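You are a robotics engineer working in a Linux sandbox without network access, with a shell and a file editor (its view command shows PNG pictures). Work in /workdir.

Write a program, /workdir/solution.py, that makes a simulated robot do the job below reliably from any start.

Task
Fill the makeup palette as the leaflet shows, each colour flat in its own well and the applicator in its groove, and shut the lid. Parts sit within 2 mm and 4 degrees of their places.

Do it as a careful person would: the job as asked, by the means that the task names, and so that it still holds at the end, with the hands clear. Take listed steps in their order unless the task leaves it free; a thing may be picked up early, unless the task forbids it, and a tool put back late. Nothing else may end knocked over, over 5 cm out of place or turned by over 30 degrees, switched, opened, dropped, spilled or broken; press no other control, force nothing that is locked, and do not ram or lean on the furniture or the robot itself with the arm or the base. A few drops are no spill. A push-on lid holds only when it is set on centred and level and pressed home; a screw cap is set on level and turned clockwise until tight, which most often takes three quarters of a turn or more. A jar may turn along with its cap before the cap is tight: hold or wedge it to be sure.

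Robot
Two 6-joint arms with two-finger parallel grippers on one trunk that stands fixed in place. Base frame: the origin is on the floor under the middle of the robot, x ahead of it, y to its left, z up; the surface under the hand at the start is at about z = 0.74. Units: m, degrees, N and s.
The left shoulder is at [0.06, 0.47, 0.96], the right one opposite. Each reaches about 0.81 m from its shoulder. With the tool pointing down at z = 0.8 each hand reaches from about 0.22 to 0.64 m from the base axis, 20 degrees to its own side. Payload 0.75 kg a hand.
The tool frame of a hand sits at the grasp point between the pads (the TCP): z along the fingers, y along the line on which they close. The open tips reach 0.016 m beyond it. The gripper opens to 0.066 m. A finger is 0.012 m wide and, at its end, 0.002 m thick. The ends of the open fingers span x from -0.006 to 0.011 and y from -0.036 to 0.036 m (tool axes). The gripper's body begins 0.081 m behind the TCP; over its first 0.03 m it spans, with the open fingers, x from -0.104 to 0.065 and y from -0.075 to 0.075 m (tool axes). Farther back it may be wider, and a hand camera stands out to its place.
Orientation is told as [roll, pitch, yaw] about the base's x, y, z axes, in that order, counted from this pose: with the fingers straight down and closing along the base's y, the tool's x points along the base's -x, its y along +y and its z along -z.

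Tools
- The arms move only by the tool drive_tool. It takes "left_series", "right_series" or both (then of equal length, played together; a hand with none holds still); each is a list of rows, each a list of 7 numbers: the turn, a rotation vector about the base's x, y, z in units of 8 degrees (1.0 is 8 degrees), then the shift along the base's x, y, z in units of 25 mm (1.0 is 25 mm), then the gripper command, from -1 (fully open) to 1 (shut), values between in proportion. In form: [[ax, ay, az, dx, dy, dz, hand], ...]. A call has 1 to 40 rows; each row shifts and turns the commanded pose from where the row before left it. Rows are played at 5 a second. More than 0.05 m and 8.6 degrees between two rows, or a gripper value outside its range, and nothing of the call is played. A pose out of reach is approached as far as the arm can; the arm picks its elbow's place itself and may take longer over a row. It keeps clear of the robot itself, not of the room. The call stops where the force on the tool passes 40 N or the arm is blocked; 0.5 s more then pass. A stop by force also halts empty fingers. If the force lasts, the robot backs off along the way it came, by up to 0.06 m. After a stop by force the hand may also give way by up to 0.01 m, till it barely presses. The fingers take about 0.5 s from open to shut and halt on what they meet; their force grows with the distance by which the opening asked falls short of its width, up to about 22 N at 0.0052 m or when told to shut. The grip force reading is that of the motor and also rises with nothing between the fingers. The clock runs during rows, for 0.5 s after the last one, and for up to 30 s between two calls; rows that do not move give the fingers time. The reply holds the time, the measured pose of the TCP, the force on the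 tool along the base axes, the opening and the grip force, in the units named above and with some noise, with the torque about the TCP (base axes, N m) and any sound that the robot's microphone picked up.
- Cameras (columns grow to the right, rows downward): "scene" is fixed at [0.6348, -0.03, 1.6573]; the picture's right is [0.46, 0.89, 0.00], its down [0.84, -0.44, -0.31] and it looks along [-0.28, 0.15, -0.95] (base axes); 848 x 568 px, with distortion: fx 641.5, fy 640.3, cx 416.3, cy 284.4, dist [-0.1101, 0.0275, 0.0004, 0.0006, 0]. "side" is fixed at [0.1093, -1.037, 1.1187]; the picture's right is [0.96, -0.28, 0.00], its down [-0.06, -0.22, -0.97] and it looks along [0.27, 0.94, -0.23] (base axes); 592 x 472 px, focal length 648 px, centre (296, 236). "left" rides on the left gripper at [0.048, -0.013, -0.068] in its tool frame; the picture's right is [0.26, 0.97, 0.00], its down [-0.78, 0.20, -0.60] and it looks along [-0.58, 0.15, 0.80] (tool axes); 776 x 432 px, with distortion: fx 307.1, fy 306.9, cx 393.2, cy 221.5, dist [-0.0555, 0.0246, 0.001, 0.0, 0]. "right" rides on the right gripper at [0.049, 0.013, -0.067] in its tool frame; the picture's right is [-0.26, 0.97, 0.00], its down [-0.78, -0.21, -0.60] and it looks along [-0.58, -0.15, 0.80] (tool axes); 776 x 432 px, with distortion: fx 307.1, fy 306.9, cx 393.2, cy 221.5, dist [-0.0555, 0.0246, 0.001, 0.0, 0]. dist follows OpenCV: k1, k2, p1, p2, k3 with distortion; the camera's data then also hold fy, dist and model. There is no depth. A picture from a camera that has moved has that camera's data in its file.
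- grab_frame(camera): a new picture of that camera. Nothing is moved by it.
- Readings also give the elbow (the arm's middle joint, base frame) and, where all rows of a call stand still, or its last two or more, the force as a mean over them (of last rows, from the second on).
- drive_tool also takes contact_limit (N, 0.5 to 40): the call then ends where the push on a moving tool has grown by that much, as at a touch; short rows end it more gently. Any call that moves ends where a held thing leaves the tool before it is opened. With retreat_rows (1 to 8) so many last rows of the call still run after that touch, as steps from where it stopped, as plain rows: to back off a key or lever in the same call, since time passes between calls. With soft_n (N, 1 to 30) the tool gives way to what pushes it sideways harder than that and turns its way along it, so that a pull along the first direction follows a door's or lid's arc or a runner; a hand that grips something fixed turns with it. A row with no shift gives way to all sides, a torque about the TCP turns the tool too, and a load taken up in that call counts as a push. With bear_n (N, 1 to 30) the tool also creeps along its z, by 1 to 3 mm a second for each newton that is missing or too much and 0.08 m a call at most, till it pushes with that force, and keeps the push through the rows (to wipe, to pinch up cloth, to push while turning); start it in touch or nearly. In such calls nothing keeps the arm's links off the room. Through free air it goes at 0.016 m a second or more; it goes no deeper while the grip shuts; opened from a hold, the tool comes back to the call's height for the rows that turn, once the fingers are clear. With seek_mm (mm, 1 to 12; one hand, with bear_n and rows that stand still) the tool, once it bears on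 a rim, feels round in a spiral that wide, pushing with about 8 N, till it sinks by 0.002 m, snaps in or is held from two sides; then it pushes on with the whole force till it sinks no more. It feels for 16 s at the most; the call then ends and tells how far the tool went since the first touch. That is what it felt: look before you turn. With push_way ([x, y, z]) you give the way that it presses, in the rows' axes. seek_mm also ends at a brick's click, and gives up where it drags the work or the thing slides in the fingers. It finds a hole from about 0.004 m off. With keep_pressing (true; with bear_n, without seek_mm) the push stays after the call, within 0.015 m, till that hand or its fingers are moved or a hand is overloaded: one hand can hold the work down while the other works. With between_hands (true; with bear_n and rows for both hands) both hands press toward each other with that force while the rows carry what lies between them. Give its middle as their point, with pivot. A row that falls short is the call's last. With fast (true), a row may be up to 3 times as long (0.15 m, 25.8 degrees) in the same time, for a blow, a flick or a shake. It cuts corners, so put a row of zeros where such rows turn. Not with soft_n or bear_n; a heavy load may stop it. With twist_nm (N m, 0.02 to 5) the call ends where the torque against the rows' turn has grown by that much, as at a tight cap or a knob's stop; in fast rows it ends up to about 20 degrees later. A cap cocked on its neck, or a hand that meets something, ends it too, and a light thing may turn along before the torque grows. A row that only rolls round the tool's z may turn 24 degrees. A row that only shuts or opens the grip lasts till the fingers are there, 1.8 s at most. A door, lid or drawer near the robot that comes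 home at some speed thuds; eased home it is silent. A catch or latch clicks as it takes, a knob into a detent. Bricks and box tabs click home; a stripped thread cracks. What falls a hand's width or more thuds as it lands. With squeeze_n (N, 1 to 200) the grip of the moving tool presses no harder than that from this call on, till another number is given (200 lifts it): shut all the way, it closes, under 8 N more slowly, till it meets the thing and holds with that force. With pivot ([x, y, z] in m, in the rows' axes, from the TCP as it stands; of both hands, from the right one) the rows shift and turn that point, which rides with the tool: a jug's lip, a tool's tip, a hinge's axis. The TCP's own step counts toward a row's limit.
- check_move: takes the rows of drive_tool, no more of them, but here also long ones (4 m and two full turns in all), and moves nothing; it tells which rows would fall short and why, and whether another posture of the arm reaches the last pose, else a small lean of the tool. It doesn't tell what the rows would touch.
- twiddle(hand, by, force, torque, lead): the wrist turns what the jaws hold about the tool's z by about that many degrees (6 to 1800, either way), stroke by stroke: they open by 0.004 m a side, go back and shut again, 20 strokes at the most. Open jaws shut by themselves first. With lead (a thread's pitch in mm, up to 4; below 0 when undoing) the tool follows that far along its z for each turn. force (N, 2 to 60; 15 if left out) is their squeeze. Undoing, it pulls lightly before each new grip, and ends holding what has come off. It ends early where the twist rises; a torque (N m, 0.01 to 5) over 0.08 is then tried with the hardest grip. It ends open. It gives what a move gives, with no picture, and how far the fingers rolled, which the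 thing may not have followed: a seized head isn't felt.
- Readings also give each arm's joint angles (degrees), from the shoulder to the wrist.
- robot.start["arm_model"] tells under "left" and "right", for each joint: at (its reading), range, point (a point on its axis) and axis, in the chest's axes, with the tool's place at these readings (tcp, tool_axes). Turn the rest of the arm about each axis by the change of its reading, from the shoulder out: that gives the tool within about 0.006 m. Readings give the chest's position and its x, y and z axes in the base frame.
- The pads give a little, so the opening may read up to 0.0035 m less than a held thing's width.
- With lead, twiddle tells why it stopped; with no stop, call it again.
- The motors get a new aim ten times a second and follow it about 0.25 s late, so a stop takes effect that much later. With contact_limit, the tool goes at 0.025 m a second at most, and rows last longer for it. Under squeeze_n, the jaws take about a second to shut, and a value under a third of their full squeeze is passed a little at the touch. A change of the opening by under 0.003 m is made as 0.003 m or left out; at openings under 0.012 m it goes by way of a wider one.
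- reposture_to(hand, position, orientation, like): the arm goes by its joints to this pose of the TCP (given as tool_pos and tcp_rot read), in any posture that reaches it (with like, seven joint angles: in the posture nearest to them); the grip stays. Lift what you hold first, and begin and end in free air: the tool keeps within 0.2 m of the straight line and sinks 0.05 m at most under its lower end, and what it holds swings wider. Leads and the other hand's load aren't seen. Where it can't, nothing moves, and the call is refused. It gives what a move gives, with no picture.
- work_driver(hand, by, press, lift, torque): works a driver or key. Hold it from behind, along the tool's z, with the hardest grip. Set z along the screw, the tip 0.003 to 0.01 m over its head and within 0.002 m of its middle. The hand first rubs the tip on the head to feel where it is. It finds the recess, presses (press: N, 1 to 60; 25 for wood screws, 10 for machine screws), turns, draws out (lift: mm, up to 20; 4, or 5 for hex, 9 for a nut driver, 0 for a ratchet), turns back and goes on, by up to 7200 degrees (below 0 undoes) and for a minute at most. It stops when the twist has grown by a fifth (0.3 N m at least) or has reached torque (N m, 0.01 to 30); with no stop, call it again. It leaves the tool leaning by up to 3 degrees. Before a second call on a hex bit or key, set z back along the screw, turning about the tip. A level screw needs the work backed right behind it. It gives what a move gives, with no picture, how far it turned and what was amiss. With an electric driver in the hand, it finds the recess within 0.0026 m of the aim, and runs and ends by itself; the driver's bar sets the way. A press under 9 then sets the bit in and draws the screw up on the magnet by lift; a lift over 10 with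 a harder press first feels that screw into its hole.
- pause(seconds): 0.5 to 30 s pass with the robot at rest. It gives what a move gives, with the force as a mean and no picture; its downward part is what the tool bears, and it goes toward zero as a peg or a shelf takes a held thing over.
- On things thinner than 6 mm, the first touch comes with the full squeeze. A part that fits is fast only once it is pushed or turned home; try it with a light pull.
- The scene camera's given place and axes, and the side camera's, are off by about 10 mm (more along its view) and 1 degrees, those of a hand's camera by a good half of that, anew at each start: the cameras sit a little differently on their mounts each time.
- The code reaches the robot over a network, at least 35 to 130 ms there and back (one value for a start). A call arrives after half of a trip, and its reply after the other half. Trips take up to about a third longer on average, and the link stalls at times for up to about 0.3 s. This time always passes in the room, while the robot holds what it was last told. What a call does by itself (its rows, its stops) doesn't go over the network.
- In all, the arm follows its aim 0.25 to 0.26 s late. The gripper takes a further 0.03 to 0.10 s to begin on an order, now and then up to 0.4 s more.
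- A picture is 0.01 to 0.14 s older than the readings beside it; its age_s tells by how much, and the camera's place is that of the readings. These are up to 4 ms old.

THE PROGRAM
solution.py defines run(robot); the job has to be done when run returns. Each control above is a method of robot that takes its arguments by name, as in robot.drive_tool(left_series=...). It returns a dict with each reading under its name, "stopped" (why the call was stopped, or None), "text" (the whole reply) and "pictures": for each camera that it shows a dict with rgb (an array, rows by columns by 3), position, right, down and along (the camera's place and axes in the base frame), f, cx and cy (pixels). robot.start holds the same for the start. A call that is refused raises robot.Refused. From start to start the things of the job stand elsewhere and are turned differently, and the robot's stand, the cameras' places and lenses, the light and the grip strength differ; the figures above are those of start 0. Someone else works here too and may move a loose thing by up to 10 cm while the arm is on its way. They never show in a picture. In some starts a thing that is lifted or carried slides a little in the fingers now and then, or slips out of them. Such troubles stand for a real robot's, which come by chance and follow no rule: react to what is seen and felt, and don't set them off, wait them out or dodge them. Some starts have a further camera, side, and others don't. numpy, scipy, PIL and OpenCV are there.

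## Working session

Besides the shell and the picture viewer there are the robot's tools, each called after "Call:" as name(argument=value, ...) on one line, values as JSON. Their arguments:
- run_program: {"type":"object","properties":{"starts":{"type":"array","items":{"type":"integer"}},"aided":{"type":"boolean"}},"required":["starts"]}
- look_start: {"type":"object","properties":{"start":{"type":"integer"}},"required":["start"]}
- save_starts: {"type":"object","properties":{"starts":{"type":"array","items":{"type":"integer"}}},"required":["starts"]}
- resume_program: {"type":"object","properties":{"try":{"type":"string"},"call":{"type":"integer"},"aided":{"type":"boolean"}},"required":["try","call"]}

Start 0 reads:
time_s: 0.0
left_tool_pos: [0.3694, 0.2606, 1.0634]
left_tcp_rot: [0.7, 1.0, -0.1]
left_ft_force: [0.5, 0.3, 0.7]
left_moment: [-0.01, 0.03, -0.03]
left_width: 0.0659
left_grip_force: 0.0
left_joint angles: [34.1, 3.5, 0.0, 85.1, -0.1, 92.7, 33.9]
left_elbow: [0.1241, 0.4261, 1.256]
right_tool_pos: [0.3454, -0.0691, 0.9997]
right_tcp_rot: [-1.1, 0.8, 0.3]
right_ft_force: [-0.2, -0.1, 0.4]
right_moment: [0.02, 0.05, 0.01]
right_width: 0.0659
right_grip_force: 0.0
right_joint angles: [54.6, 28.8, 0.0, 60.2, 0.0, 92.3, 54.2]
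right_elbow: [0.1739, -0.3101, 1.1941]
chest position: [-0.0001, -0.0001, 0.96]
chest axes: [[1.0, 0.0, 0.0], [0.0, 1.0, 0.0], [0.0, 0.0, 1.0]]
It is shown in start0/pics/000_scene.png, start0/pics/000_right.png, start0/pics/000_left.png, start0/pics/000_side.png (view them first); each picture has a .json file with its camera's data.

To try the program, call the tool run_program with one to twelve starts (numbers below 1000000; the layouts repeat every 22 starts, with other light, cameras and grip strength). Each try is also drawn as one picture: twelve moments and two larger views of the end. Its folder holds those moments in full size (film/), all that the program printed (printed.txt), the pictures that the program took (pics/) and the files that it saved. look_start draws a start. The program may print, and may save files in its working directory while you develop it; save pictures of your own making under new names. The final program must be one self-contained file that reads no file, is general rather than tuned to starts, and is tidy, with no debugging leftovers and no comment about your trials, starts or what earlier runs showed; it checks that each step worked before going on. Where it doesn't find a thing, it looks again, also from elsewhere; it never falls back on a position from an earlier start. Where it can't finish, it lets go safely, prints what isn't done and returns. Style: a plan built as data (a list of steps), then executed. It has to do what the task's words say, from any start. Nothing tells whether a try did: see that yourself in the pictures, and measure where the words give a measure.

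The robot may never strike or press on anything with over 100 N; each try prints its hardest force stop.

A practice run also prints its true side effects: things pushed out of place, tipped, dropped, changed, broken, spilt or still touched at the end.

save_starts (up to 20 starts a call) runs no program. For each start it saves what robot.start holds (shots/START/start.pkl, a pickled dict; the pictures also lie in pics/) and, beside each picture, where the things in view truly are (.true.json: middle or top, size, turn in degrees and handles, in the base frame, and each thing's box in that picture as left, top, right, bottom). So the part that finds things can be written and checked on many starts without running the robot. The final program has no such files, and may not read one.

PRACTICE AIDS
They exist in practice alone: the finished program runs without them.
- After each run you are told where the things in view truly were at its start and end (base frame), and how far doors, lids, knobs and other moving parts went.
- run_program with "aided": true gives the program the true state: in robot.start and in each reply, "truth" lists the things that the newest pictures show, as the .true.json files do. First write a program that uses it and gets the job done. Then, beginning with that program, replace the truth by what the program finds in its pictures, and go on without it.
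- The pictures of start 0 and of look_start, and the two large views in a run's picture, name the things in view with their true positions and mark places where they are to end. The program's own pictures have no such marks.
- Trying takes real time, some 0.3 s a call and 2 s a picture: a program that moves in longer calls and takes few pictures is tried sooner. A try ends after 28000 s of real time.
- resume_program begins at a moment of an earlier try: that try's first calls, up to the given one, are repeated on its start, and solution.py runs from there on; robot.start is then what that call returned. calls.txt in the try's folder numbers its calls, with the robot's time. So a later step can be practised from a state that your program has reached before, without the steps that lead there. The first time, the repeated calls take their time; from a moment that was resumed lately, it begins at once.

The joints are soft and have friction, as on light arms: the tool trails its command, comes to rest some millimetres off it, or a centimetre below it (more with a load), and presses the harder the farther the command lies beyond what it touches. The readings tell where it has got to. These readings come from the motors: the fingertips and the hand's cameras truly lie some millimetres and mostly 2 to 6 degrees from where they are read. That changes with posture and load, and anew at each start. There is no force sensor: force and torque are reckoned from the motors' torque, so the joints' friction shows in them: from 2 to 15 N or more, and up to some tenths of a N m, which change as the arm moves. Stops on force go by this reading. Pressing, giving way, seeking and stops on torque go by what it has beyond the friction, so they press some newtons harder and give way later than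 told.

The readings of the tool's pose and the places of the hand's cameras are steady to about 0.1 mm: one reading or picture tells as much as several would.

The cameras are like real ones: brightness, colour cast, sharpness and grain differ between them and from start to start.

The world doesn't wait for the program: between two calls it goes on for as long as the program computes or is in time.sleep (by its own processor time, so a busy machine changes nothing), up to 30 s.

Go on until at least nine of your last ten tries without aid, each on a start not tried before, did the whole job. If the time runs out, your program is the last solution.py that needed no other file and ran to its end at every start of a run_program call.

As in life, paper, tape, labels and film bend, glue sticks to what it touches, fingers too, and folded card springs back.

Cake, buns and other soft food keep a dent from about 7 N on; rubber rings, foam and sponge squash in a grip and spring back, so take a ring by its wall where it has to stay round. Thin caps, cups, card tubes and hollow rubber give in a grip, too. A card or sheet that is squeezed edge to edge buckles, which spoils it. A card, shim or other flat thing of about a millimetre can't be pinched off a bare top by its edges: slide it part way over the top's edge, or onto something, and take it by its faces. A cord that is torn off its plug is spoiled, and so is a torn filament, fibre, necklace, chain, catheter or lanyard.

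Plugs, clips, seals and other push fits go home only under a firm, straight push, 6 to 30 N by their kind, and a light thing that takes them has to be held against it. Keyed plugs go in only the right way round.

```bash
cd /workdir; ls -laR . | head -60; for f in start0/pics/*.json; do echo $f; cat $f; echo; done; nproc; free -g; python3 -c "import cv2, scipy, numpy; print(cv2.__version__, scipy.__version__, numpy.__version__)"
```

```text
.:
total 16
drwxr-xr-x  4 agent agent 4096 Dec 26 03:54 .
drwxr-xr-x 22 root  root  4096 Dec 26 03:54 ..
drwxr-xr-x  2 agent agent 4096 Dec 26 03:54 pics
drwxr-xr-x  3 agent agent 4096 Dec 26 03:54 start0

./pics:
total 8
drwxr-xr-x 2 agent agent 4096 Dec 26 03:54 .
drwxr-xr-x 4 agent agent 4096 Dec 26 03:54 ..

./start0:
total 12
drwxr-xr-x 3 agent agent 4096 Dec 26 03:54 .
drwxr-xr-x 4 agent agent 4096 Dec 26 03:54 ..
drwxr-xr-x 2 agent agent 4096 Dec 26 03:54 pics

./start0/pics:
total 1976
drwxr-xr-x 2 agent agent   4096 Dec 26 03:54 .
drwxr-xr-x 3 agent agent   4096 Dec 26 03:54 ..
-rw-r--r-- 1 agent agent    271 Jan  1  1970 000_left.json
-rw-r--r-- 1 agent agent 468079 Jan  1  1970 000_left.png
-rw-r--r-- 1 agent agent    274 Jan  1  1970 000_right.json
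-rw-r--r-- 1 agent agent 388572 Jan  1  1970 000_right.png
-rw-r--r-- 1 agent agent    272 Jan  1  1970 000_scene.json
-rw-r--r-- 1 agent agent 686643 Jan  1  1970 000_scene.png
-rw-r--r-- 1 agent agent    195 Jan  1  1970 000_side.json
-rw-r--r-- 1 agent agent 446665 Jan  1  1970 000_side.png
start0/pics/000_left.json
{"position": [0.3228, 0.2476, 1.1319], "right": [-0.253, 0.9674, 0.0169], "down": [0.7859, 0.1953, 0.5867], "along": [0.5643, 0.1616, -0.8097], "f": 307.1, "cx": 393.2, "cy": 221.5, "fy": 306.9, "dist": [-0.0555, 0.0246, 0.001, 0.0, 0], "model": "radial", "age_s": 0.035}
start0/pics/000_right.json
{"position": [0.2972, -0.0547, 1.0674], "right": [0.2512, 0.9677, -0.0212], "down": [0.7841, -0.1906, 0.5906], "along": [0.5675, -0.165, -0.8066], "f": 307.1, "cx": 393.2, "cy": 221.5, "fy": 306.9, "dist": [-0.0555, 0.0246, 0.001, 0.0, 0], "model": "radial", "age_s": 0.031}
start0/pics/000_scene.json
{"position": [0.6348, -0.03, 1.6573], "right": [0.4646, 0.8855, 0.0], "down": [0.8412, -0.4414, -0.3124], "along": [-0.2766, 0.1451, -0.95], "f": 641.5, "cx": 416.3, "cy": 284.4, "fy": 640.3, "dist": [-0.1101, 0.0275, 0.0004, 0.0006, 0], "model": "radial", "age_s": 0.095}
start0/pics/000_side.json
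{"position": [0.1093, -1.037, 1.1187], "right": [0.961, -0.2765, 0.0], "down": [-0.063, -0.219, -0.9737], "along": [0.2692, 0.9358, -0.2278], "f": 648.4, "cx": 296.0, "cy": 236.0, "age_s": 0.095}
2
               total        used        free      shared  buff/cache   available
Mem:               3           0           3           0           0           3
Swap:              0           0           0
4.12.0 1.16.1 2.3.5
```

View /workdir/start0/pics/000_scene.png

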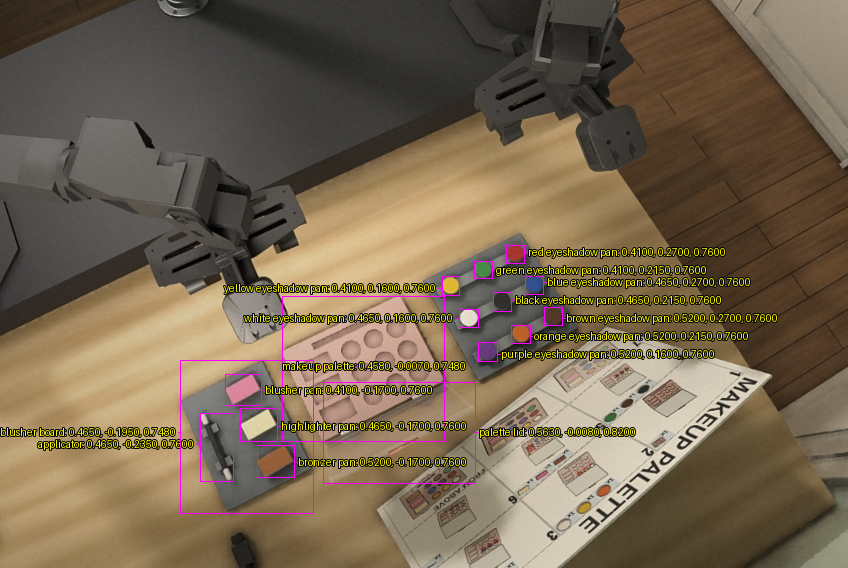

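View /workdir/start0/pics/000_right.png

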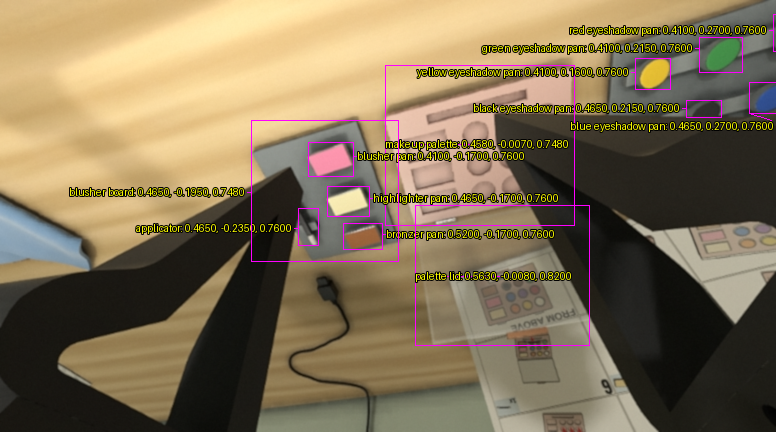

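View /workdir/start0/pics/000_left.png

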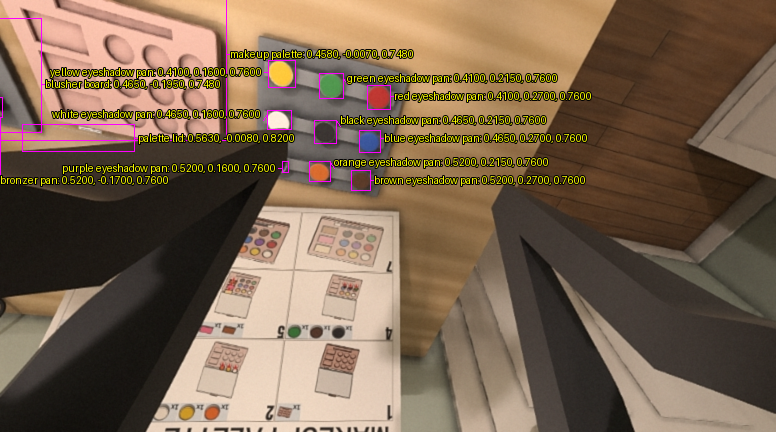

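View /workdir/start0/pics/000_side.png

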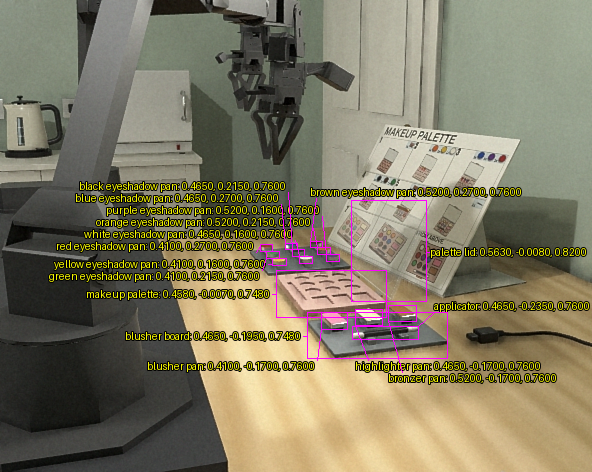

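Call:
save_starts(starts=[0,1,2,3,4,5,6,7,8,9,10,11])

```text
shots/0: start.pkl, pics/000_scene.true.json, pics/000_right.true.json, pics/000_left.true.json, pics/000_side.true.json
shots/1: start.pkl, pics/000_scene.true.json, pics/000_right.true.json, pics/000_left.true.json, pics/000_side.true.json
shots/2: start.pkl, pics/000_scene.true.json, pics/000_right.true.json, pics/000_left.true.json, pics/000_side.true.json
shots/3: start.pkl, pics/000_scene.true.json, pics/000_right.true.json, pics/000_left.true.json, pics/000_side.true.json
shots/4: start.pkl, pics/000_scene.true.json, pics/000_right.true.json, pics/000_left.true.json, pics/000_side.true.json
shots/5: start.pkl, pics/000_scene.true.json, pics/000_right.true.json, pics/000_left.true.json, pics/000_side.true.json
shots/6: start.pkl, pics/000_scene.true.json, pics/000_right.true.json, pics/000_left.true.json, pics/000_side.true.json
shots/7: start.pkl, pics/000_scene.true.json, pics/000_right.true.json, pics/000_left.true.json, pics/000_side.true.json
shots/8: start.pkl, pics/000_scene.true.json, pics/000_right.true.json, pics/000_left.true.json, pics/000_side.true.json
shots/9: start.pkl, pics/000_scene.true.json, pics/000_right.true.json, pics/000_left.true.json, pics/000_side.true.json
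shots/10: start.pkl, pics/000_scene.true.json, pics/000_right.true.json, pics/000_left.true.json, pics/000_side.true.json
shots/11: start.pkl, pics/000_scene.true.json, pics/000_right.true.json, pics/000_left.true.json, pics/000_side.true.json
```

```bash
cd /workdir; ls shots/0 shots/0/pics; cat shots/0/pics/000_scene.true.json; echo; python3 -c "
import pickle
s=pickle.load(open('shots/0/start.pkl','rb'))
for k,v in s.items():
    if k=='pictures':
        for c,p in v.items(): print(c,{a:(b if a!='rgb' else b.shape) for a,b in p.items()})
    else: print(k,':',v)
"
```

```text
shots/0:
pics
start.pkl

shots/0/pics:
000_left.json
000_left.png
000_left.true.json
000_right.json
000_right.png
000_right.true.json
000_scene.json
000_scene.png
000_scene.true.json
000_side.json
000_side.png
000_side.true.json
{"time_s": 0.0, "things": [{"name": "makeup palette", "centre": [0.458, -0.007, 0.748], "size": [0.19, 0.146, 0.017], "yaw": -91.0, "tilt": 0, "foot_top_z": [0.74, 0.756], "box": [282, 296, 444, 441]}, {"name": "white eyeshadow pan", "centre": [0.465, 0.16, 0.76], "size": [0.026, 0.026, 0.008], "yaw": -90.0, "tilt": 0, "foot_top_z": [0.756, 0.764], "box": [459, 309, 478, 327]}, {"name": "yellow eyeshadow pan", "centre": [0.41, 0.16, 0.76], "size": [0.026, 0.026, 0.008], "yaw": -90.0, "tilt": 0, "foot_top_z": [0.756, 0.764], "box": [442, 276, 459, 295]}, {"name": "orange eyeshadow pan", "centre": [0.52, 0.215, 0.76], "size": [0.026, 0.026, 0.008], "yaw": -90.0, "tilt": 0, "foot_top_z": [0.756, 0.764], "box": [511, 325, 530, 343]}, {"name": "red eyeshadow pan", "centre": [0.41, 0.27, 0.76], "size": [0.026, 0.026, 0.008], "yaw": -90.0, "tilt": 0, "foot_top_z": [0.756, 0.764], "box": [506, 245, 524, 263]}, {"name": "purple eyeshadow pan", "centre": [0.52, 0.16, 0.76], "size":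 [0.026, 0.026, 0.008], "yaw": -90.0, "tilt": 0, "foot_top_z": [0.756, 0.764], "box": [478, 342, 497, 361]}, {"name": "blue eyeshadow pan", "centre": [0.465, 0.27, 0.76], "size": [0.026, 0.026, 0.008], "yaw": -90.0, "tilt": 0, "foot_top_z": [0.756, 0.764], "box": [525, 276, 543, 294]}, {"name": "green eyeshadow pan", "centre": [0.41, 0.215, 0.76], "size": [0.026, 0.026, 0.008], "yaw": -90.0, "tilt": 0, "foot_top_z": [0.756, 0.764], "box": [474, 261, 492, 278]}, {"name": "brown eyeshadow pan", "centre": [0.52, 0.27, 0.76], "size": [0.026, 0.026, 0.008], "yaw": -90.0, "tilt": 0, "foot_top_z": [0.756, 0.764], "box": [544, 307, 562, 325]}, {"name": "black eyeshadow pan", "centre": [0.465, 0.215, 0.76], "size": [0.026, 0.026, 0.008], "yaw": -90.0, "tilt": 0, "foot_top_z": [0.756, 0.764], "box": [493, 292, 511, 311]}, {"name": "highlighter pan", "centre": [0.465, -0.17, 0.76], "size": [0.044, 0.026, 0.008], "yaw": -87.0, "tilt": 0, "foot_top_z": [0.756, 0.764], "box": [240, 408, 277, 441]}, {"name": "blusher pan", "centre": [0.41, -0.17, 0.76], "size": [0.044, 0.026, 0.008], "yaw": -87.0, "tilt": 0, "foot_top_z": [0.756, 0.764], "box": [225, 374, 261, 405]}, {"name": "bronzer pan", "centre": [0.52, -0.17, 0.76], "size": [0.044, 0.026, 0.008], "yaw": -87.0, "tilt": 0, "foot_top_z": [0.756, 0.764], "box": [257, 445, 294, 477]}, {"name": "applicator", "centre": [0.465, -0.235, 0.76], "size": [0.1, 0.008, 0.008], "yaw": 0.0, "tilt": 0, "foot_top_z": [0.756, 0.763], "box": [200, 413, 233, 481]}, {"name": "palette lid", "centre": [0.563, -0.008, 0.82], "handles": [[0.59, -0.008, 0.887]], "moves": "turns", "axis": [0.01, 1.0, 0.0], "pivot": [0.528, -0.008, 0.754], "now": 112.8, "shut_open": [0.0, 115.0], "box": [323, 382, 475, 483]}, {"name": "blusher board", "centre": [0.465, -0.195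, 0.748], "size": [0.13, 0.17, 0.016], "yaw": -90.0, "tilt": 0, "foot_top_z": [0.74, 0.756], "box": [180, 360, 313, 513]}]}
stopped : None
text : time_s: 0.0
left_tool_pos: [0.3694, 0.2606, 1.0634]
left_tcp_rot: [0.7, 1.0, -0.1]
left_ft_force: [0.5, 0.3, 0.7]
left_moment: [-0.01, 0.03, -0.03]
left_width: 0.0659
left_grip_force: 0.0
left_joint angles: [34.1, 3.5, 0.0, 85.1, -0.1, 92.7, 33.9]
left_elbow: [0.1241, 0.4261, 1.256]
right_tool_pos: [0.3454, -0.0691, 0.9997]
right_tcp_rot: [-1.1, 0.8, 0.3]
right_ft_force: [-0.2, -0.1, 0.4]
right_moment: [0.02, 0.05, 0.01]
right_width: 0.0659
right_grip_force: 0.0
right_joint angles: [54.6, 28.8, 0.0, 60.2, 0.0, 92.3, 54.2]
right_elbow: [0.1739, -0.3101, 1.1941]
chest position: [-0.0001, -0.0001, 0.96]
chest axes: [[1.0, 0.0, 0.0], [0.0, 1.0, 0.0], [0.0, 0.0, 1.0]]
time_s : 0.0
left_tool_pos : [0.3694, 0.2606, 1.0634]
left_tcp_rot : [0.7, 1.0, -0.1]
left_ft_force : [0.5, 0.3, 0.7]
left_moment : [-0.01, 0.03, -0.03]
left_width : 0.0659
left_grip_force : 0.0
left_joint angles : [34.1, 3.5, 0.0, 85.1, -0.1, 92.7, 33.9]
left_elbow : [0.1241, 0.4261, 1.256]
right_tool_pos : [0.3454, -0.0691, 0.9997]
right_tcp_rot : [-1.1, 0.8, 0.3]
right_ft_force : [-0.2, -0.1, 0.4]
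right_moment : [0.02, 0.05, 0.01]
right_width : 0.0659
right_grip_force : 0.0
right_joint angles : [54.6, 28.8, 0.0, 60.2, 0.0, 92.3, 54.2]
right_elbow : [0.1739, -0.3101, 1.1941]
chest position : [-0.0001, -0.0001, 0.96]
chest axes : [[1.0, 0.0, 0.0], [0.0, 1.0, 0.0], [0.0, 0.0, 1.0]]
scene {'position': array([ 0.6348, -0.03  ,  1.6573]), 'right': array([0.4646, 0.8855, 0.    ]), 'down': array([ 0.8412, -0.4414, -0.3124]), 'along': array([-0.2766,  0.1451, -0.95  ]), 'f': 641.5, 'cx': 416.3, 'cy': 284.4, 'fy': 640.3, 'dist': array([-0.1101,  0.0275,  0.0004,  0.0006,  0.    ]), 'model': 'radial', 'age_s': 0.095, 'rgb': (568, 848, 3)}
right {'position': array([ 0.2972, -0.0547,  1.0674]), 'right': array([ 0.2512,  0.9677, -0.0212]), 'down': array([ 0.7841, -0.1906,  0.5906]), 'along': array([ 0.5675, -0.165 , -0.8066]), 'f': 307.1, 'cx': 393.2, 'cy': 221.5, 'fy': 306.9, 'dist': array([-0.0555,  0.0246,  0.001 ,  0.    ,  0.    ]), 'model': 'radial', 'age_s': 0.031, 'rgb': (432, 776, 3)}
left {'position': array([0.3228, 0.2476, 1.1319]), 'right': array([-0.253 ,  0.9674,  0.0169]), 'down': array([0.7859, 0.1953, 0.5867]), 'along': array([ 0.5643,  0.1616, -0.8097]), 'f': 307.1, 'cx': 393.2, 'cy': 221.5, 'fy': 306.9, 'dist': array([-0.0555,  0.0246,  0.001 ,  0.    ,  0.    ]), 'model': 'radial', 'age_s': 0.035, 'rgb': (432, 776, 3)}
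side {'position': array([ 0.1093, -1.037 ,  1.1187]), 'right': array([ 0.961 , -0.2765,  0.    ]), 'down': array([-0.063 , -0.219 , -0.9737]), 'along': array([ 0.2692,  0.9358, -0.2278]), 'f': 648.4, 'cx': 296.0, 'cy': 236.0, 'age_s': 0.095, 'rgb': (472, 592, 3)}
arm_model : {'left': {'at': [34.12, 3.52, 0.0, 85.07, -0.05, 92.66, 33.94], 'range': [[-175.0, 175.0], [-104.0, 70.0], [0.0, 0.0], [2.0, 178.0], [-175.0, 175.0], [-105.0, 126.0], [-175.0, 175.0]], 'point': [[0.06, 0.47, -0.048], [0.06, 0.47, 0.0], [0.06, 0.47, 0.0], [0.1245, 0.4263, 0.2958], [0.29, 0.3142, 0.3007], [0.3728, 0.2581, 0.3031], [0.3709, 0.2594, 0.1984]], 'axis': [[0.0, 0.0, -1.0], [0.5609, 0.8279, 0.0], [0.0, 0.0, 0.0], [0.5609, 0.8279, 0.0], [-0.8276, 0.5608, -0.0245], [0.5609, 0.8279, 0.0009], [0.0176, -0.013, 0.9998]], 'slides': [False, False, False, False, False, False, False], 'tcp': [0.3693, 0.2607, 0.1034], 'tool_axes': [[-0.9999, 0.0023, 0.0168], [0.0025, 0.9999, 0.0129], [-0.0168, 0.013, -0.9998]]}, 'right': {'at': [54.55, 28.82, 0.0, 60.18, 0.01, 92.34, 54.18], 'range': [[-175.0, 175.0], [-104.0, 70.0], [0.0, 0.0], [2.0, 178.0], [-175.0, 175.0], [-105.0, 126.0], [-175.0, 175.0]], 'point': [[0.06, -0.47, -0.0481], [0.06, -0.47, 0.0], [0.06, -0.47, 0.0], [0.1741, -0.3097, 0.2341], [0.2901, -0.1468, 0.2376], [0.3481, -0.0653, 0.2393], [0.3467, -0.0673, 0.1346]], 'axis': [[0.0, 0.0, 1.0], [-0.8146, 0.58, 0.0], [0.0, 0.0, 0.0], [-0.8146, 0.58, 0.0], [0.5799, 0.8145, 0.0174], [-0.8146, 0.58, 0.0002], [-0.0138, -0.019, -0.9997]], 'slides': [False, False, False, False, False, False, False], 'tcp': [0.3454, -0.0691, 0.0397], 'tool_axes': [[-0.9999, -0.0056, 0.0131], [-0.0058, 0.9998, -0.0189], [-0.013, -0.019, -0.9997]]}}
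```

```bash
cd /workdir; mkdir -p tmp; python3 -c "
import cv2,numpy as np,json,glob,os
ims=[cv2.imread(f'shots/{i}/pics/000_scene.png') for i in range(12)]
print([i.shape for i in ims])
for k in range(3):
    t=[cv2.resize(x,(848,568)) for x in ims[4*k:4*k+4]]
    cv2.imwrite(f'tmp/m{k}.png',np.vstack([np.hstack(t[:2]),np.hstack(t[2:])]))
for i in range(12):
    print('---',i,[os.path.basename(f) for f in glob.glob(f'shots/{i}/pics/*.png')])
    d={}
    for f in glob.glob(f'shots/{i}/pics/*.true.json'):
        for t in json.load(open(f))['things']: d[t['name']]=t
    for n,t in d.items():
        print(n,t['centre'],t.get('size'),t.get('yaw'),t.get('now',''),t.get('pivot',''))
"
```

```text
[(568, 848, 3), (568, 848, 3), (568, 848, 3), (568, 848, 3), (568, 848, 3), (568, 848, 3), (568, 848, 3), (568, 848, 3), (568, 848, 3), (568, 848, 3), (568, 848, 3), (568, 848, 3)]
--- 0 ['000_scene.png', '000_left.png', '000_right.png', '000_side.png']
makeup palette [0.458, -0.007, 0.748] [0.19, 0.146, 0.017] -91.0  
white eyeshadow pan [0.465, 0.16, 0.76] [0.026, 0.026, 0.008] -90.0  
yellow eyeshadow pan [0.41, 0.16, 0.76] [0.026, 0.026, 0.008] -90.0  
orange eyeshadow pan [0.52, 0.215, 0.76] [0.026, 0.026, 0.008] -90.0  
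red eyeshadow pan [0.41, 0.27, 0.76] [0.026, 0.026, 0.008] -90.0  
purple eyeshadow pan [0.52, 0.16, 0.76] [0.026, 0.026, 0.008] -90.0  
blue eyeshadow pan [0.465, 0.27, 0.76] [0.026, 0.026, 0.008] -90.0  
green eyeshadow pan [0.41, 0.215, 0.76] [0.026, 0.026, 0.008] -90.0  
brown eyeshadow pan [0.52, 0.27, 0.76] [0.026, 0.026, 0.008] -90.0  
black eyeshadow pan [0.465, 0.215, 0.76] [0.026, 0.026, 0.008] -90.0  
highlighter pan [0.465, -0.17, 0.76] [0.044, 0.026, 0.008] -87.0  
blusher pan [0.41, -0.17, 0.76] [0.044, 0.026, 0.008] -87.0  
bronzer pan [0.52, -0.17, 0.76] [0.044, 0.026, 0.008] -87.0  
applicator [0.465, -0.235, 0.76] [0.1, 0.008, 0.008] 0.0  
palette lid [0.563, -0.008, 0.82] None None 112.8 [0.528, -0.008, 0.754]
blusher board [0.465, -0.195, 0.748] [0.13, 0.17, 0.016] -90.0  
--- 1 ['000_scene.png', '000_left.png', '000_right.png', '000_side.png']
makeup palette [0.512, -0.095, 0.748] [0.19, 0.146, 0.017] -82.0  
white eyeshadow pan [0.54, 0.063, 0.76] [0.026, 0.026, 0.008] -92.0  
yellow eyeshadow pan [0.485, 0.065, 0.76] [0.026, 0.026, 0.008] -92.0  
orange eyeshadow pan [0.597, 0.116, 0.76] [0.026, 0.026, 0.008] -92.0  
red eyeshadow pan [0.489, 0.175, 0.76] [0.026, 0.026, 0.008] -92.0  
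purple eyeshadow pan [0.595, 0.061, 0.76] [0.026, 0.026, 0.008] -92.0  
blue eyeshadow pan [0.544, 0.173, 0.76] [0.026, 0.026, 0.008] -92.0  
green eyeshadow pan [0.487, 0.12, 0.76] [0.026, 0.026, 0.008] -92.0  
brown eyeshadow pan [0.599, 0.171, 0.76] [0.026, 0.026, 0.008] -92.0  
black eyeshadow pan [0.542, 0.118, 0.76] [0.026, 0.026, 0.008] -92.0  
highlighter pan [0.525, -0.27, 0.76] [0.044, 0.026, 0.008] -85.0  
blusher pan [0.47, -0.272, 0.76] [0.044, 0.026, 0.008] -85.0  
bronzer pan [0.58, -0.267, 0.76] [0.044, 0.026, 0.008] -85.0  
applicator [0.527, -0.334, 0.76] [0.1, 0.008, 0.008] 2.0  
eyeshadow board [0.542, 0.118, 0.748] [0.17, 0.17, 0.016] -92.0  
blusher board [0.526, -0.294, 0.748] [0.13, 0.17, 0.016] -88.0  
--- 2 ['000_scene.png', '000_left.png', '000_right.png', '000_side.png']
makeup palette [0.456, 0.009, 0.748] [0.19, 0.146, 0.017] -97.0  
white eyeshadow pan [0.465, 0.16, 0.76] [0.026, 0.026, 0.008] -90.0  
yellow eyeshadow pan [0.41, 0.16, 0.76] [0.026, 0.026, 0.008] -90.0  
orange eyeshadow pan [0.52, 0.215, 0.76] [0.026, 0.026, 0.008] -90.0  
red eyeshadow pan [0.41, 0.27, 0.76] [0.026, 0.026, 0.008] -90.0  
purple eyeshadow pan [0.52, 0.16, 0.76] [0.026, 0.026, 0.008] -90.0  
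blue eyeshadow pan [0.465, 0.27, 0.76] [0.026, 0.026, 0.008] -90.0  
green eyeshadow pan [0.41, 0.215, 0.76] [0.026, 0.026, 0.008] -90.0  
brown eyeshadow pan [0.52, 0.27, 0.76] [0.026, 0.026, 0.008] -90.0  
black eyeshadow pan [0.465, 0.215, 0.76] [0.026, 0.026, 0.008] -90.0  
highlighter pan [0.465, -0.17, 0.76] [0.044, 0.026, 0.008] -87.0  
blusher pan [0.41, -0.17, 0.76] [0.044, 0.026, 0.008] -87.0  
bronzer pan [0.52, -0.17, 0.76] [0.044, 0.026, 0.008] -87.0  
applicator [0.465, -0.235, 0.76] [0.1, 0.008, 0.008] 0.0  
blusher board [0.465, -0.195, 0.748] [0.13, 0.17, 0.016] -90.0  
palette lid [0.56, -0.003, 0.82] None None 112.8 [0.526, 0.001, 0.754]
--- 3 ['000_scene.png', '000_left.png', '000_right.png', '000_side.png']
makeup palette [0.507, -0.055, 0.748] [0.19, 0.146, 0.017] -95.0  
white eyeshadow pan [0.515, 0.11, 0.76] [0.026, 0.026, 0.008] -90.0  
yellow eyeshadow pan [0.46, 0.11, 0.76] [0.026, 0.026, 0.008] -90.0  
orange eyeshadow pan [0.57, 0.165, 0.76] [0.026, 0.026, 0.008] -90.0  
red eyeshadow pan [0.46, 0.22, 0.76] [0.026, 0.026, 0.008] -90.0  
purple eyeshadow pan [0.57, 0.11, 0.76] [0.026, 0.026, 0.008] -90.0  
blue eyeshadow pan [0.515, 0.22, 0.76] [0.026, 0.026, 0.008] -90.0  
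green eyeshadow pan [0.46, 0.165, 0.76] [0.026, 0.026, 0.008] -90.0  
brown eyeshadow pan [0.57, 0.22, 0.76] [0.026, 0.026, 0.008] -90.0  
black eyeshadow pan [0.515, 0.165, 0.76] [0.026, 0.026, 0.008] -90.0  
highlighter pan [0.529, -0.217, 0.76] [0.044, 0.026, 0.008] -86.0  
blusher pan [0.474, -0.218, 0.76] [0.044, 0.026, 0.008] -86.0  
bronzer pan [0.584, -0.216, 0.76] [0.044, 0.026, 0.008] -86.0  
applicator [0.53, -0.282, 0.76] [0.1, 0.008, 0.008] 1.0  
palette lid [0.611, -0.064, 0.82] None None 112.8 [0.577, -0.061, 0.754]
blusher board [0.529, -0.242, 0.748] [0.13, 0.17, 0.016] -89.0  
--- 4 ['000_scene.png', '000_left.png', '000_right.png', '000_side.png']
makeup palette [0.478, -0.127, 0.748] [0.19, 0.146, 0.017] -171.0  
white eyeshadow pan [0.465, 0.01, 0.76] [0.026, 0.026, 0.008] -90.0  
yellow eyeshadow pan [0.41, 0.01, 0.76] [0.026, 0.026, 0.008] -90.0  
orange eyeshadow pan [0.52, 0.065, 0.76] [0.026, 0.026, 0.008] -90.0  
red eyeshadow pan [0.41, 0.12, 0.76] [0.026, 0.026, 0.008] -90.0  
purple eyeshadow pan [0.52, 0.01, 0.76] [0.026, 0.026, 0.008] -90.0  
blue eyeshadow pan [0.465, 0.12, 0.76] [0.026, 0.026, 0.008] -90.0  
green eyeshadow pan [0.41, 0.065, 0.76] [0.026, 0.026, 0.008] -90.0  
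brown eyeshadow pan [0.52, 0.12, 0.76] [0.026, 0.026, 0.008] -90.0  
black eyeshadow pan [0.465, 0.065, 0.76] [0.026, 0.026, 0.008] -90.0  
highlighter pan [0.464, -0.307, 0.76] [0.044, 0.026, 0.008] -85.0  
blusher pan [0.409, -0.31, 0.76] [0.044, 0.026, 0.008] -85.0  
bronzer pan [0.519, -0.305, 0.76] [0.044, 0.026, 0.008] -85.0  
applicator [0.467, -0.372, 0.76] [0.1, 0.008, 0.008] 2.0  
palette lid [0.494, -0.232, 0.82] None None 113.5 [0.488, -0.197, 0.754]
eyeshadow board [0.465, 0.065, 0.748] [0.17, 0.17, 0.016] -90.0  
--- 5 ['000_scene.png', '000_left.png', '000_right.png', '000_side.png']
makeup palette [0.487, -0.051, 0.748] [0.19, 0.146, 0.017] -95.0  
white eyeshadow pan [0.521, 0.11, 0.76] [0.026, 0.026, 0.008] -85.0  
yellow eyeshadow pan [0.467, 0.105, 0.76] [0.026, 0.026, 0.008] -85.0  
orange eyeshadow pan [0.572, 0.169, 0.76] [0.026, 0.026, 0.008] -85.0  
red eyeshadow pan [0.458, 0.215, 0.76] [0.026, 0.026, 0.008] -85.0  
purple eyeshadow pan [0.576, 0.114, 0.76] [0.026, 0.026, 0.008] -85.0  
blue eyeshadow pan [0.512, 0.219, 0.76] [0.026, 0.026, 0.008] -85.0  
green eyeshadow pan [0.462, 0.16, 0.76] [0.026, 0.026, 0.008] -85.0  
brown eyeshadow pan [0.567, 0.224, 0.76] [0.026, 0.026, 0.008] -85.0  
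black eyeshadow pan [0.517, 0.164, 0.76] [0.026, 0.026, 0.008] -85.0  
highlighter pan [0.515, -0.22, 0.76] [0.044, 0.026, 0.008] -87.0  
blusher pan [0.46, -0.22, 0.76] [0.044, 0.026, 0.008] -87.0  
bronzer pan [0.57, -0.22, 0.76] [0.044, 0.026, 0.008] -87.0  
applicator [0.515, -0.285, 0.76] [0.1, 0.008, 0.008] 0.0  
blusher board [0.515, -0.245, 0.748] [0.13, 0.17, 0.016] -90.0  
palette lid [0.591, -0.061, 0.82] None None 112.8 [0.557, -0.058, 0.754]
--- 6 ['000_scene.png', '000_left.png', '000_right.png', '000_side.png']
makeup palette [0.465, -0.099, 0.748] [0.19, 0.146, 0.017] -97.0  
white eyeshadow pan [0.481, 0.06, 0.76] [0.026, 0.026, 0.008] -91.0  
yellow eyeshadow pan [0.426, 0.061, 0.76] [0.026, 0.026, 0.008] -91.0  
orange eyeshadow pan [0.538, 0.113, 0.76] [0.026, 0.026, 0.008] -91.0  
red eyeshadow pan [0.429, 0.171, 0.76] [0.026, 0.026, 0.008] -91.0  
purple eyeshadow pan [0.536, 0.058, 0.76] [0.026, 0.026, 0.008] -91.0  
blue eyeshadow pan [0.484, 0.17, 0.76] [0.026, 0.026, 0.008] -91.0  
green eyeshadow pan [0.428, 0.116, 0.76] [0.026, 0.026, 0.008] -91.0  
brown eyeshadow pan [0.539, 0.168, 0.76] [0.026, 0.026, 0.008] -91.0  
black eyeshadow pan [0.483, 0.115, 0.76] [0.026, 0.026, 0.008] -91.0  
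highlighter pan [0.471, -0.271, 0.76] [0.044, 0.026, 0.008] -85.0  
blusher pan [0.416, -0.273, 0.76] [0.044, 0.026, 0.008] -85.0  
bronzer pan [0.526, -0.269, 0.76] [0.044, 0.026, 0.008] -85.0  
applicator [0.473, -0.335, 0.76] [0.1, 0.008, 0.008] 2.0  
eyeshadow board [0.483, 0.115, 0.748] [0.17, 0.17, 0.016] -91.0  
palette lid [0.569, -0.112, 0.82] None None 112.8 [0.535, -0.108, 0.754]
--- 7 ['000_scene.png', '000_left.png', '000_right.png', '000_side.png']
makeup palette [0.503, -0.092, 0.748] [0.19, 0.146, 0.017] -97.0  
white eyeshadow pan [0.515, 0.06, 0.76] [0.026, 0.026, 0.008] -90.0  
yellow eyeshadow pan [0.46, 0.06, 0.76] [0.026, 0.026, 0.008] -90.0  
orange eyeshadow pan [0.57, 0.115, 0.76] [0.026, 0.026, 0.008] -90.0  
red eyeshadow pan [0.46, 0.17, 0.76] [0.026, 0.026, 0.008] -90.0  
purple eyeshadow pan [0.57, 0.06, 0.76] [0.026, 0.026, 0.008] -90.0  
blue eyeshadow pan [0.515, 0.17, 0.76] [0.026, 0.026, 0.008] -90.0  
green eyeshadow pan [0.46, 0.115, 0.76] [0.026, 0.026, 0.008] -90.0  
brown eyeshadow pan [0.57, 0.17, 0.76] [0.026, 0.026, 0.008] -90.0  
black eyeshadow pan [0.515, 0.115, 0.76] [0.026, 0.026, 0.008] -90.0  
highlighter pan [0.523, -0.262, 0.76] [0.044, 0.026, 0.008] -82.0  
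blusher pan [0.468, -0.266, 0.76] [0.044, 0.026, 0.008] -82.0  
bronzer pan [0.577, -0.257, 0.76] [0.044, 0.026, 0.008] -82.0  
applicator [0.528, -0.327, 0.76] [0.1, 0.008, 0.008] 5.0  
eyeshadow board [0.515, 0.115, 0.748] [0.17, 0.17, 0.016] -90.0  
palette lid [0.607, -0.105, 0.82] None None 112.8 [0.573, -0.101, 0.754]
--- 8 ['000_scene.png', '000_left.png', '000_right.png', '000_side.png']
makeup palette [0.505, 0.041, 0.748] [0.19, 0.146, 0.017] -97.0  
white eyeshadow pan [0.515, 0.21, 0.76] [0.026, 0.026, 0.008] -90.0  
yellow eyeshadow pan [0.46, 0.21, 0.76] [0.026, 0.026, 0.008] -90.0  
orange eyeshadow pan [0.57, 0.265, 0.76] [0.026, 0.026, 0.008] -90.0  
red eyeshadow pan [0.46, 0.32, 0.76] [0.026, 0.026, 0.008] -90.0  
purple eyeshadow pan [0.57, 0.21, 0.76] [0.026, 0.026, 0.008] -90.0  
blue eyeshadow pan [0.515, 0.32, 0.76] [0.026, 0.026, 0.008] -90.0  
green eyeshadow pan [0.46, 0.265, 0.76] [0.026, 0.026, 0.008] -90.0  
brown eyeshadow pan [0.57, 0.32, 0.76] [0.026, 0.026, 0.008] -90.0  
black eyeshadow pan [0.515, 0.265, 0.76] [0.026, 0.026, 0.008] -90.0  
highlighter pan [0.515, -0.12, 0.76] [0.044, 0.026, 0.008] -87.0  
blusher pan [0.46, -0.12, 0.76] [0.044, 0.026, 0.008] -87.0  
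bronzer pan [0.57, -0.12, 0.76] [0.044, 0.026, 0.008] -87.0  
applicator [0.515, -0.185, 0.76] [0.1, 0.008, 0.008] 0.0  
eyeshadow board [0.515, 0.265, 0.748] [0.17, 0.17, 0.016] -90.0  
blusher board [0.515, -0.145, 0.748] [0.13, 0.17, 0.016] -90.0  
--- 9 ['000_scene.png', '000_left.png', '000_right.png', '000_side.png']
makeup palette [0.492, -0.046, 0.748] [0.19, 0.146, 0.017] -87.0  
white eyeshadow pan [0.521, 0.112, 0.76] [0.026, 0.026, 0.008] -93.0  
yellow eyeshadow pan [0.466, 0.115, 0.76] [0.026, 0.026, 0.008] -93.0  
orange eyeshadow pan [0.579, 0.164, 0.76] [0.026, 0.026, 0.008] -93.0  
red eyeshadow pan [0.472, 0.225, 0.76] [0.026, 0.026, 0.008] -93.0  
purple eyeshadow pan [0.576, 0.109, 0.76] [0.026, 0.026, 0.008] -93.0  
blue eyeshadow pan [0.527, 0.222, 0.76] [0.026, 0.026, 0.008] -93.0  
green eyeshadow pan [0.469, 0.17, 0.76] [0.026, 0.026, 0.008] -93.0  
brown eyeshadow pan [0.582, 0.219, 0.76] [0.026, 0.026, 0.008] -93.0  
black eyeshadow pan [0.524, 0.167, 0.76] [0.026, 0.026, 0.008] -93.0  
highlighter pan [0.515, -0.22, 0.76] [0.044, 0.026, 0.008] -87.0  
blusher pan [0.46, -0.22, 0.76] [0.044, 0.026, 0.008] -87.0  
bronzer pan [0.57, -0.22, 0.76] [0.044, 0.026, 0.008] -87.0  
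applicator [0.515, -0.285, 0.76] [0.1, 0.008, 0.008] 0.0  
palette lid [0.597, -0.04, 0.82] None None 112.8 [0.563, -0.042, 0.754]
blusher board [0.515, -0.245, 0.748] [0.13, 0.17, 0.016] -90.0  
--- 10 ['000_scene.png', '000_left.png', '000_right.png', '000_side.png']
makeup palette [0.453, -0.036, 0.748] [0.19, 0.146, 0.017] 175.0  
white eyeshadow pan [0.465, 0.11, 0.76] [0.026, 0.026, 0.008] -90.0  
yellow eyeshadow pan [0.41, 0.11, 0.76] [0.026, 0.026, 0.008] -90.0  
orange eyeshadow pan [0.52, 0.165, 0.76] [0.026, 0.026, 0.008] -90.0  
red eyeshadow pan [0.41, 0.22, 0.76] [0.026, 0.026, 0.008] -90.0  
purple eyeshadow pan [0.52, 0.11, 0.76] [0.026, 0.026, 0.008] -90.0  
blue eyeshadow pan [0.465, 0.22, 0.76] [0.026, 0.026, 0.008] -90.0  
green eyeshadow pan [0.41, 0.165, 0.76] [0.026, 0.026, 0.008] -90.0  
brown eyeshadow pan [0.52, 0.22, 0.76] [0.026, 0.026, 0.008] -90.0  
black eyeshadow pan [0.465, 0.165, 0.76] [0.026, 0.026, 0.008] -90.0  
highlighter pan [0.468, -0.214, 0.76] [0.044, 0.026, 0.008] -88.0  
blusher pan [0.413, -0.212, 0.76] [0.044, 0.026, 0.008] -88.0  
bronzer pan [0.523, -0.215, 0.76] [0.044, 0.026, 0.008] -88.0  
applicator [0.467, -0.279, 0.76] [0.1, 0.008, 0.008] -1.0  
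palette lid [0.444, -0.141, 0.82] None None 113.5 [0.447, -0.106, 0.754]
eyeshadow board [0.465, 0.165, 0.748] [0.17, 0.17, 0.016] -90.0  
--- 11 ['000_scene.png', '000_left.png', '000_right.png', '000_side.png']
makeup palette [0.511, -0.005, 0.748] [0.19, 0.146, 0.017] -96.0  
white eyeshadow pan [0.515, 0.16, 0.76] [0.026, 0.026, 0.008] -90.0  
yellow eyeshadow pan [0.46, 0.16, 0.76] [0.026, 0.026, 0.008] -90.0  
orange eyeshadow pan [0.57, 0.215, 0.76] [0.026, 0.026, 0.008] -90.0  
red eyeshadow pan [0.46, 0.27, 0.76] [0.026, 0.026, 0.008] -90.0  
purple eyeshadow pan [0.57, 0.16, 0.76] [0.026, 0.026, 0.008] -90.0  
blue eyeshadow pan [0.515, 0.27, 0.76] [0.026, 0.026, 0.008] -90.0  
green eyeshadow pan [0.46, 0.215, 0.76] [0.026, 0.026, 0.008] -90.0  
brown eyeshadow pan [0.57, 0.27, 0.76] [0.026, 0.026, 0.008] -90.0  
black eyeshadow pan [0.515, 0.215, 0.76] [0.026, 0.026, 0.008] -90.0  
highlighter pan [0.515, -0.17, 0.76] [0.044, 0.026, 0.008] -87.0  
blusher pan [0.46, -0.17, 0.76] [0.044, 0.026, 0.008] -87.0  
bronzer pan [0.57, -0.17, 0.76] [0.044, 0.026, 0.008] -87.0  
applicator [0.515, -0.235, 0.76] [0.1, 0.008, 0.008] 0.0  
eyeshadow board [0.515, 0.215, 0.748] [0.17, 0.17, 0.016] -90.0  
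palette lid [0.615, -0.017, 0.82] None None 112.8 [0.581, -0.013, 0.754]
```

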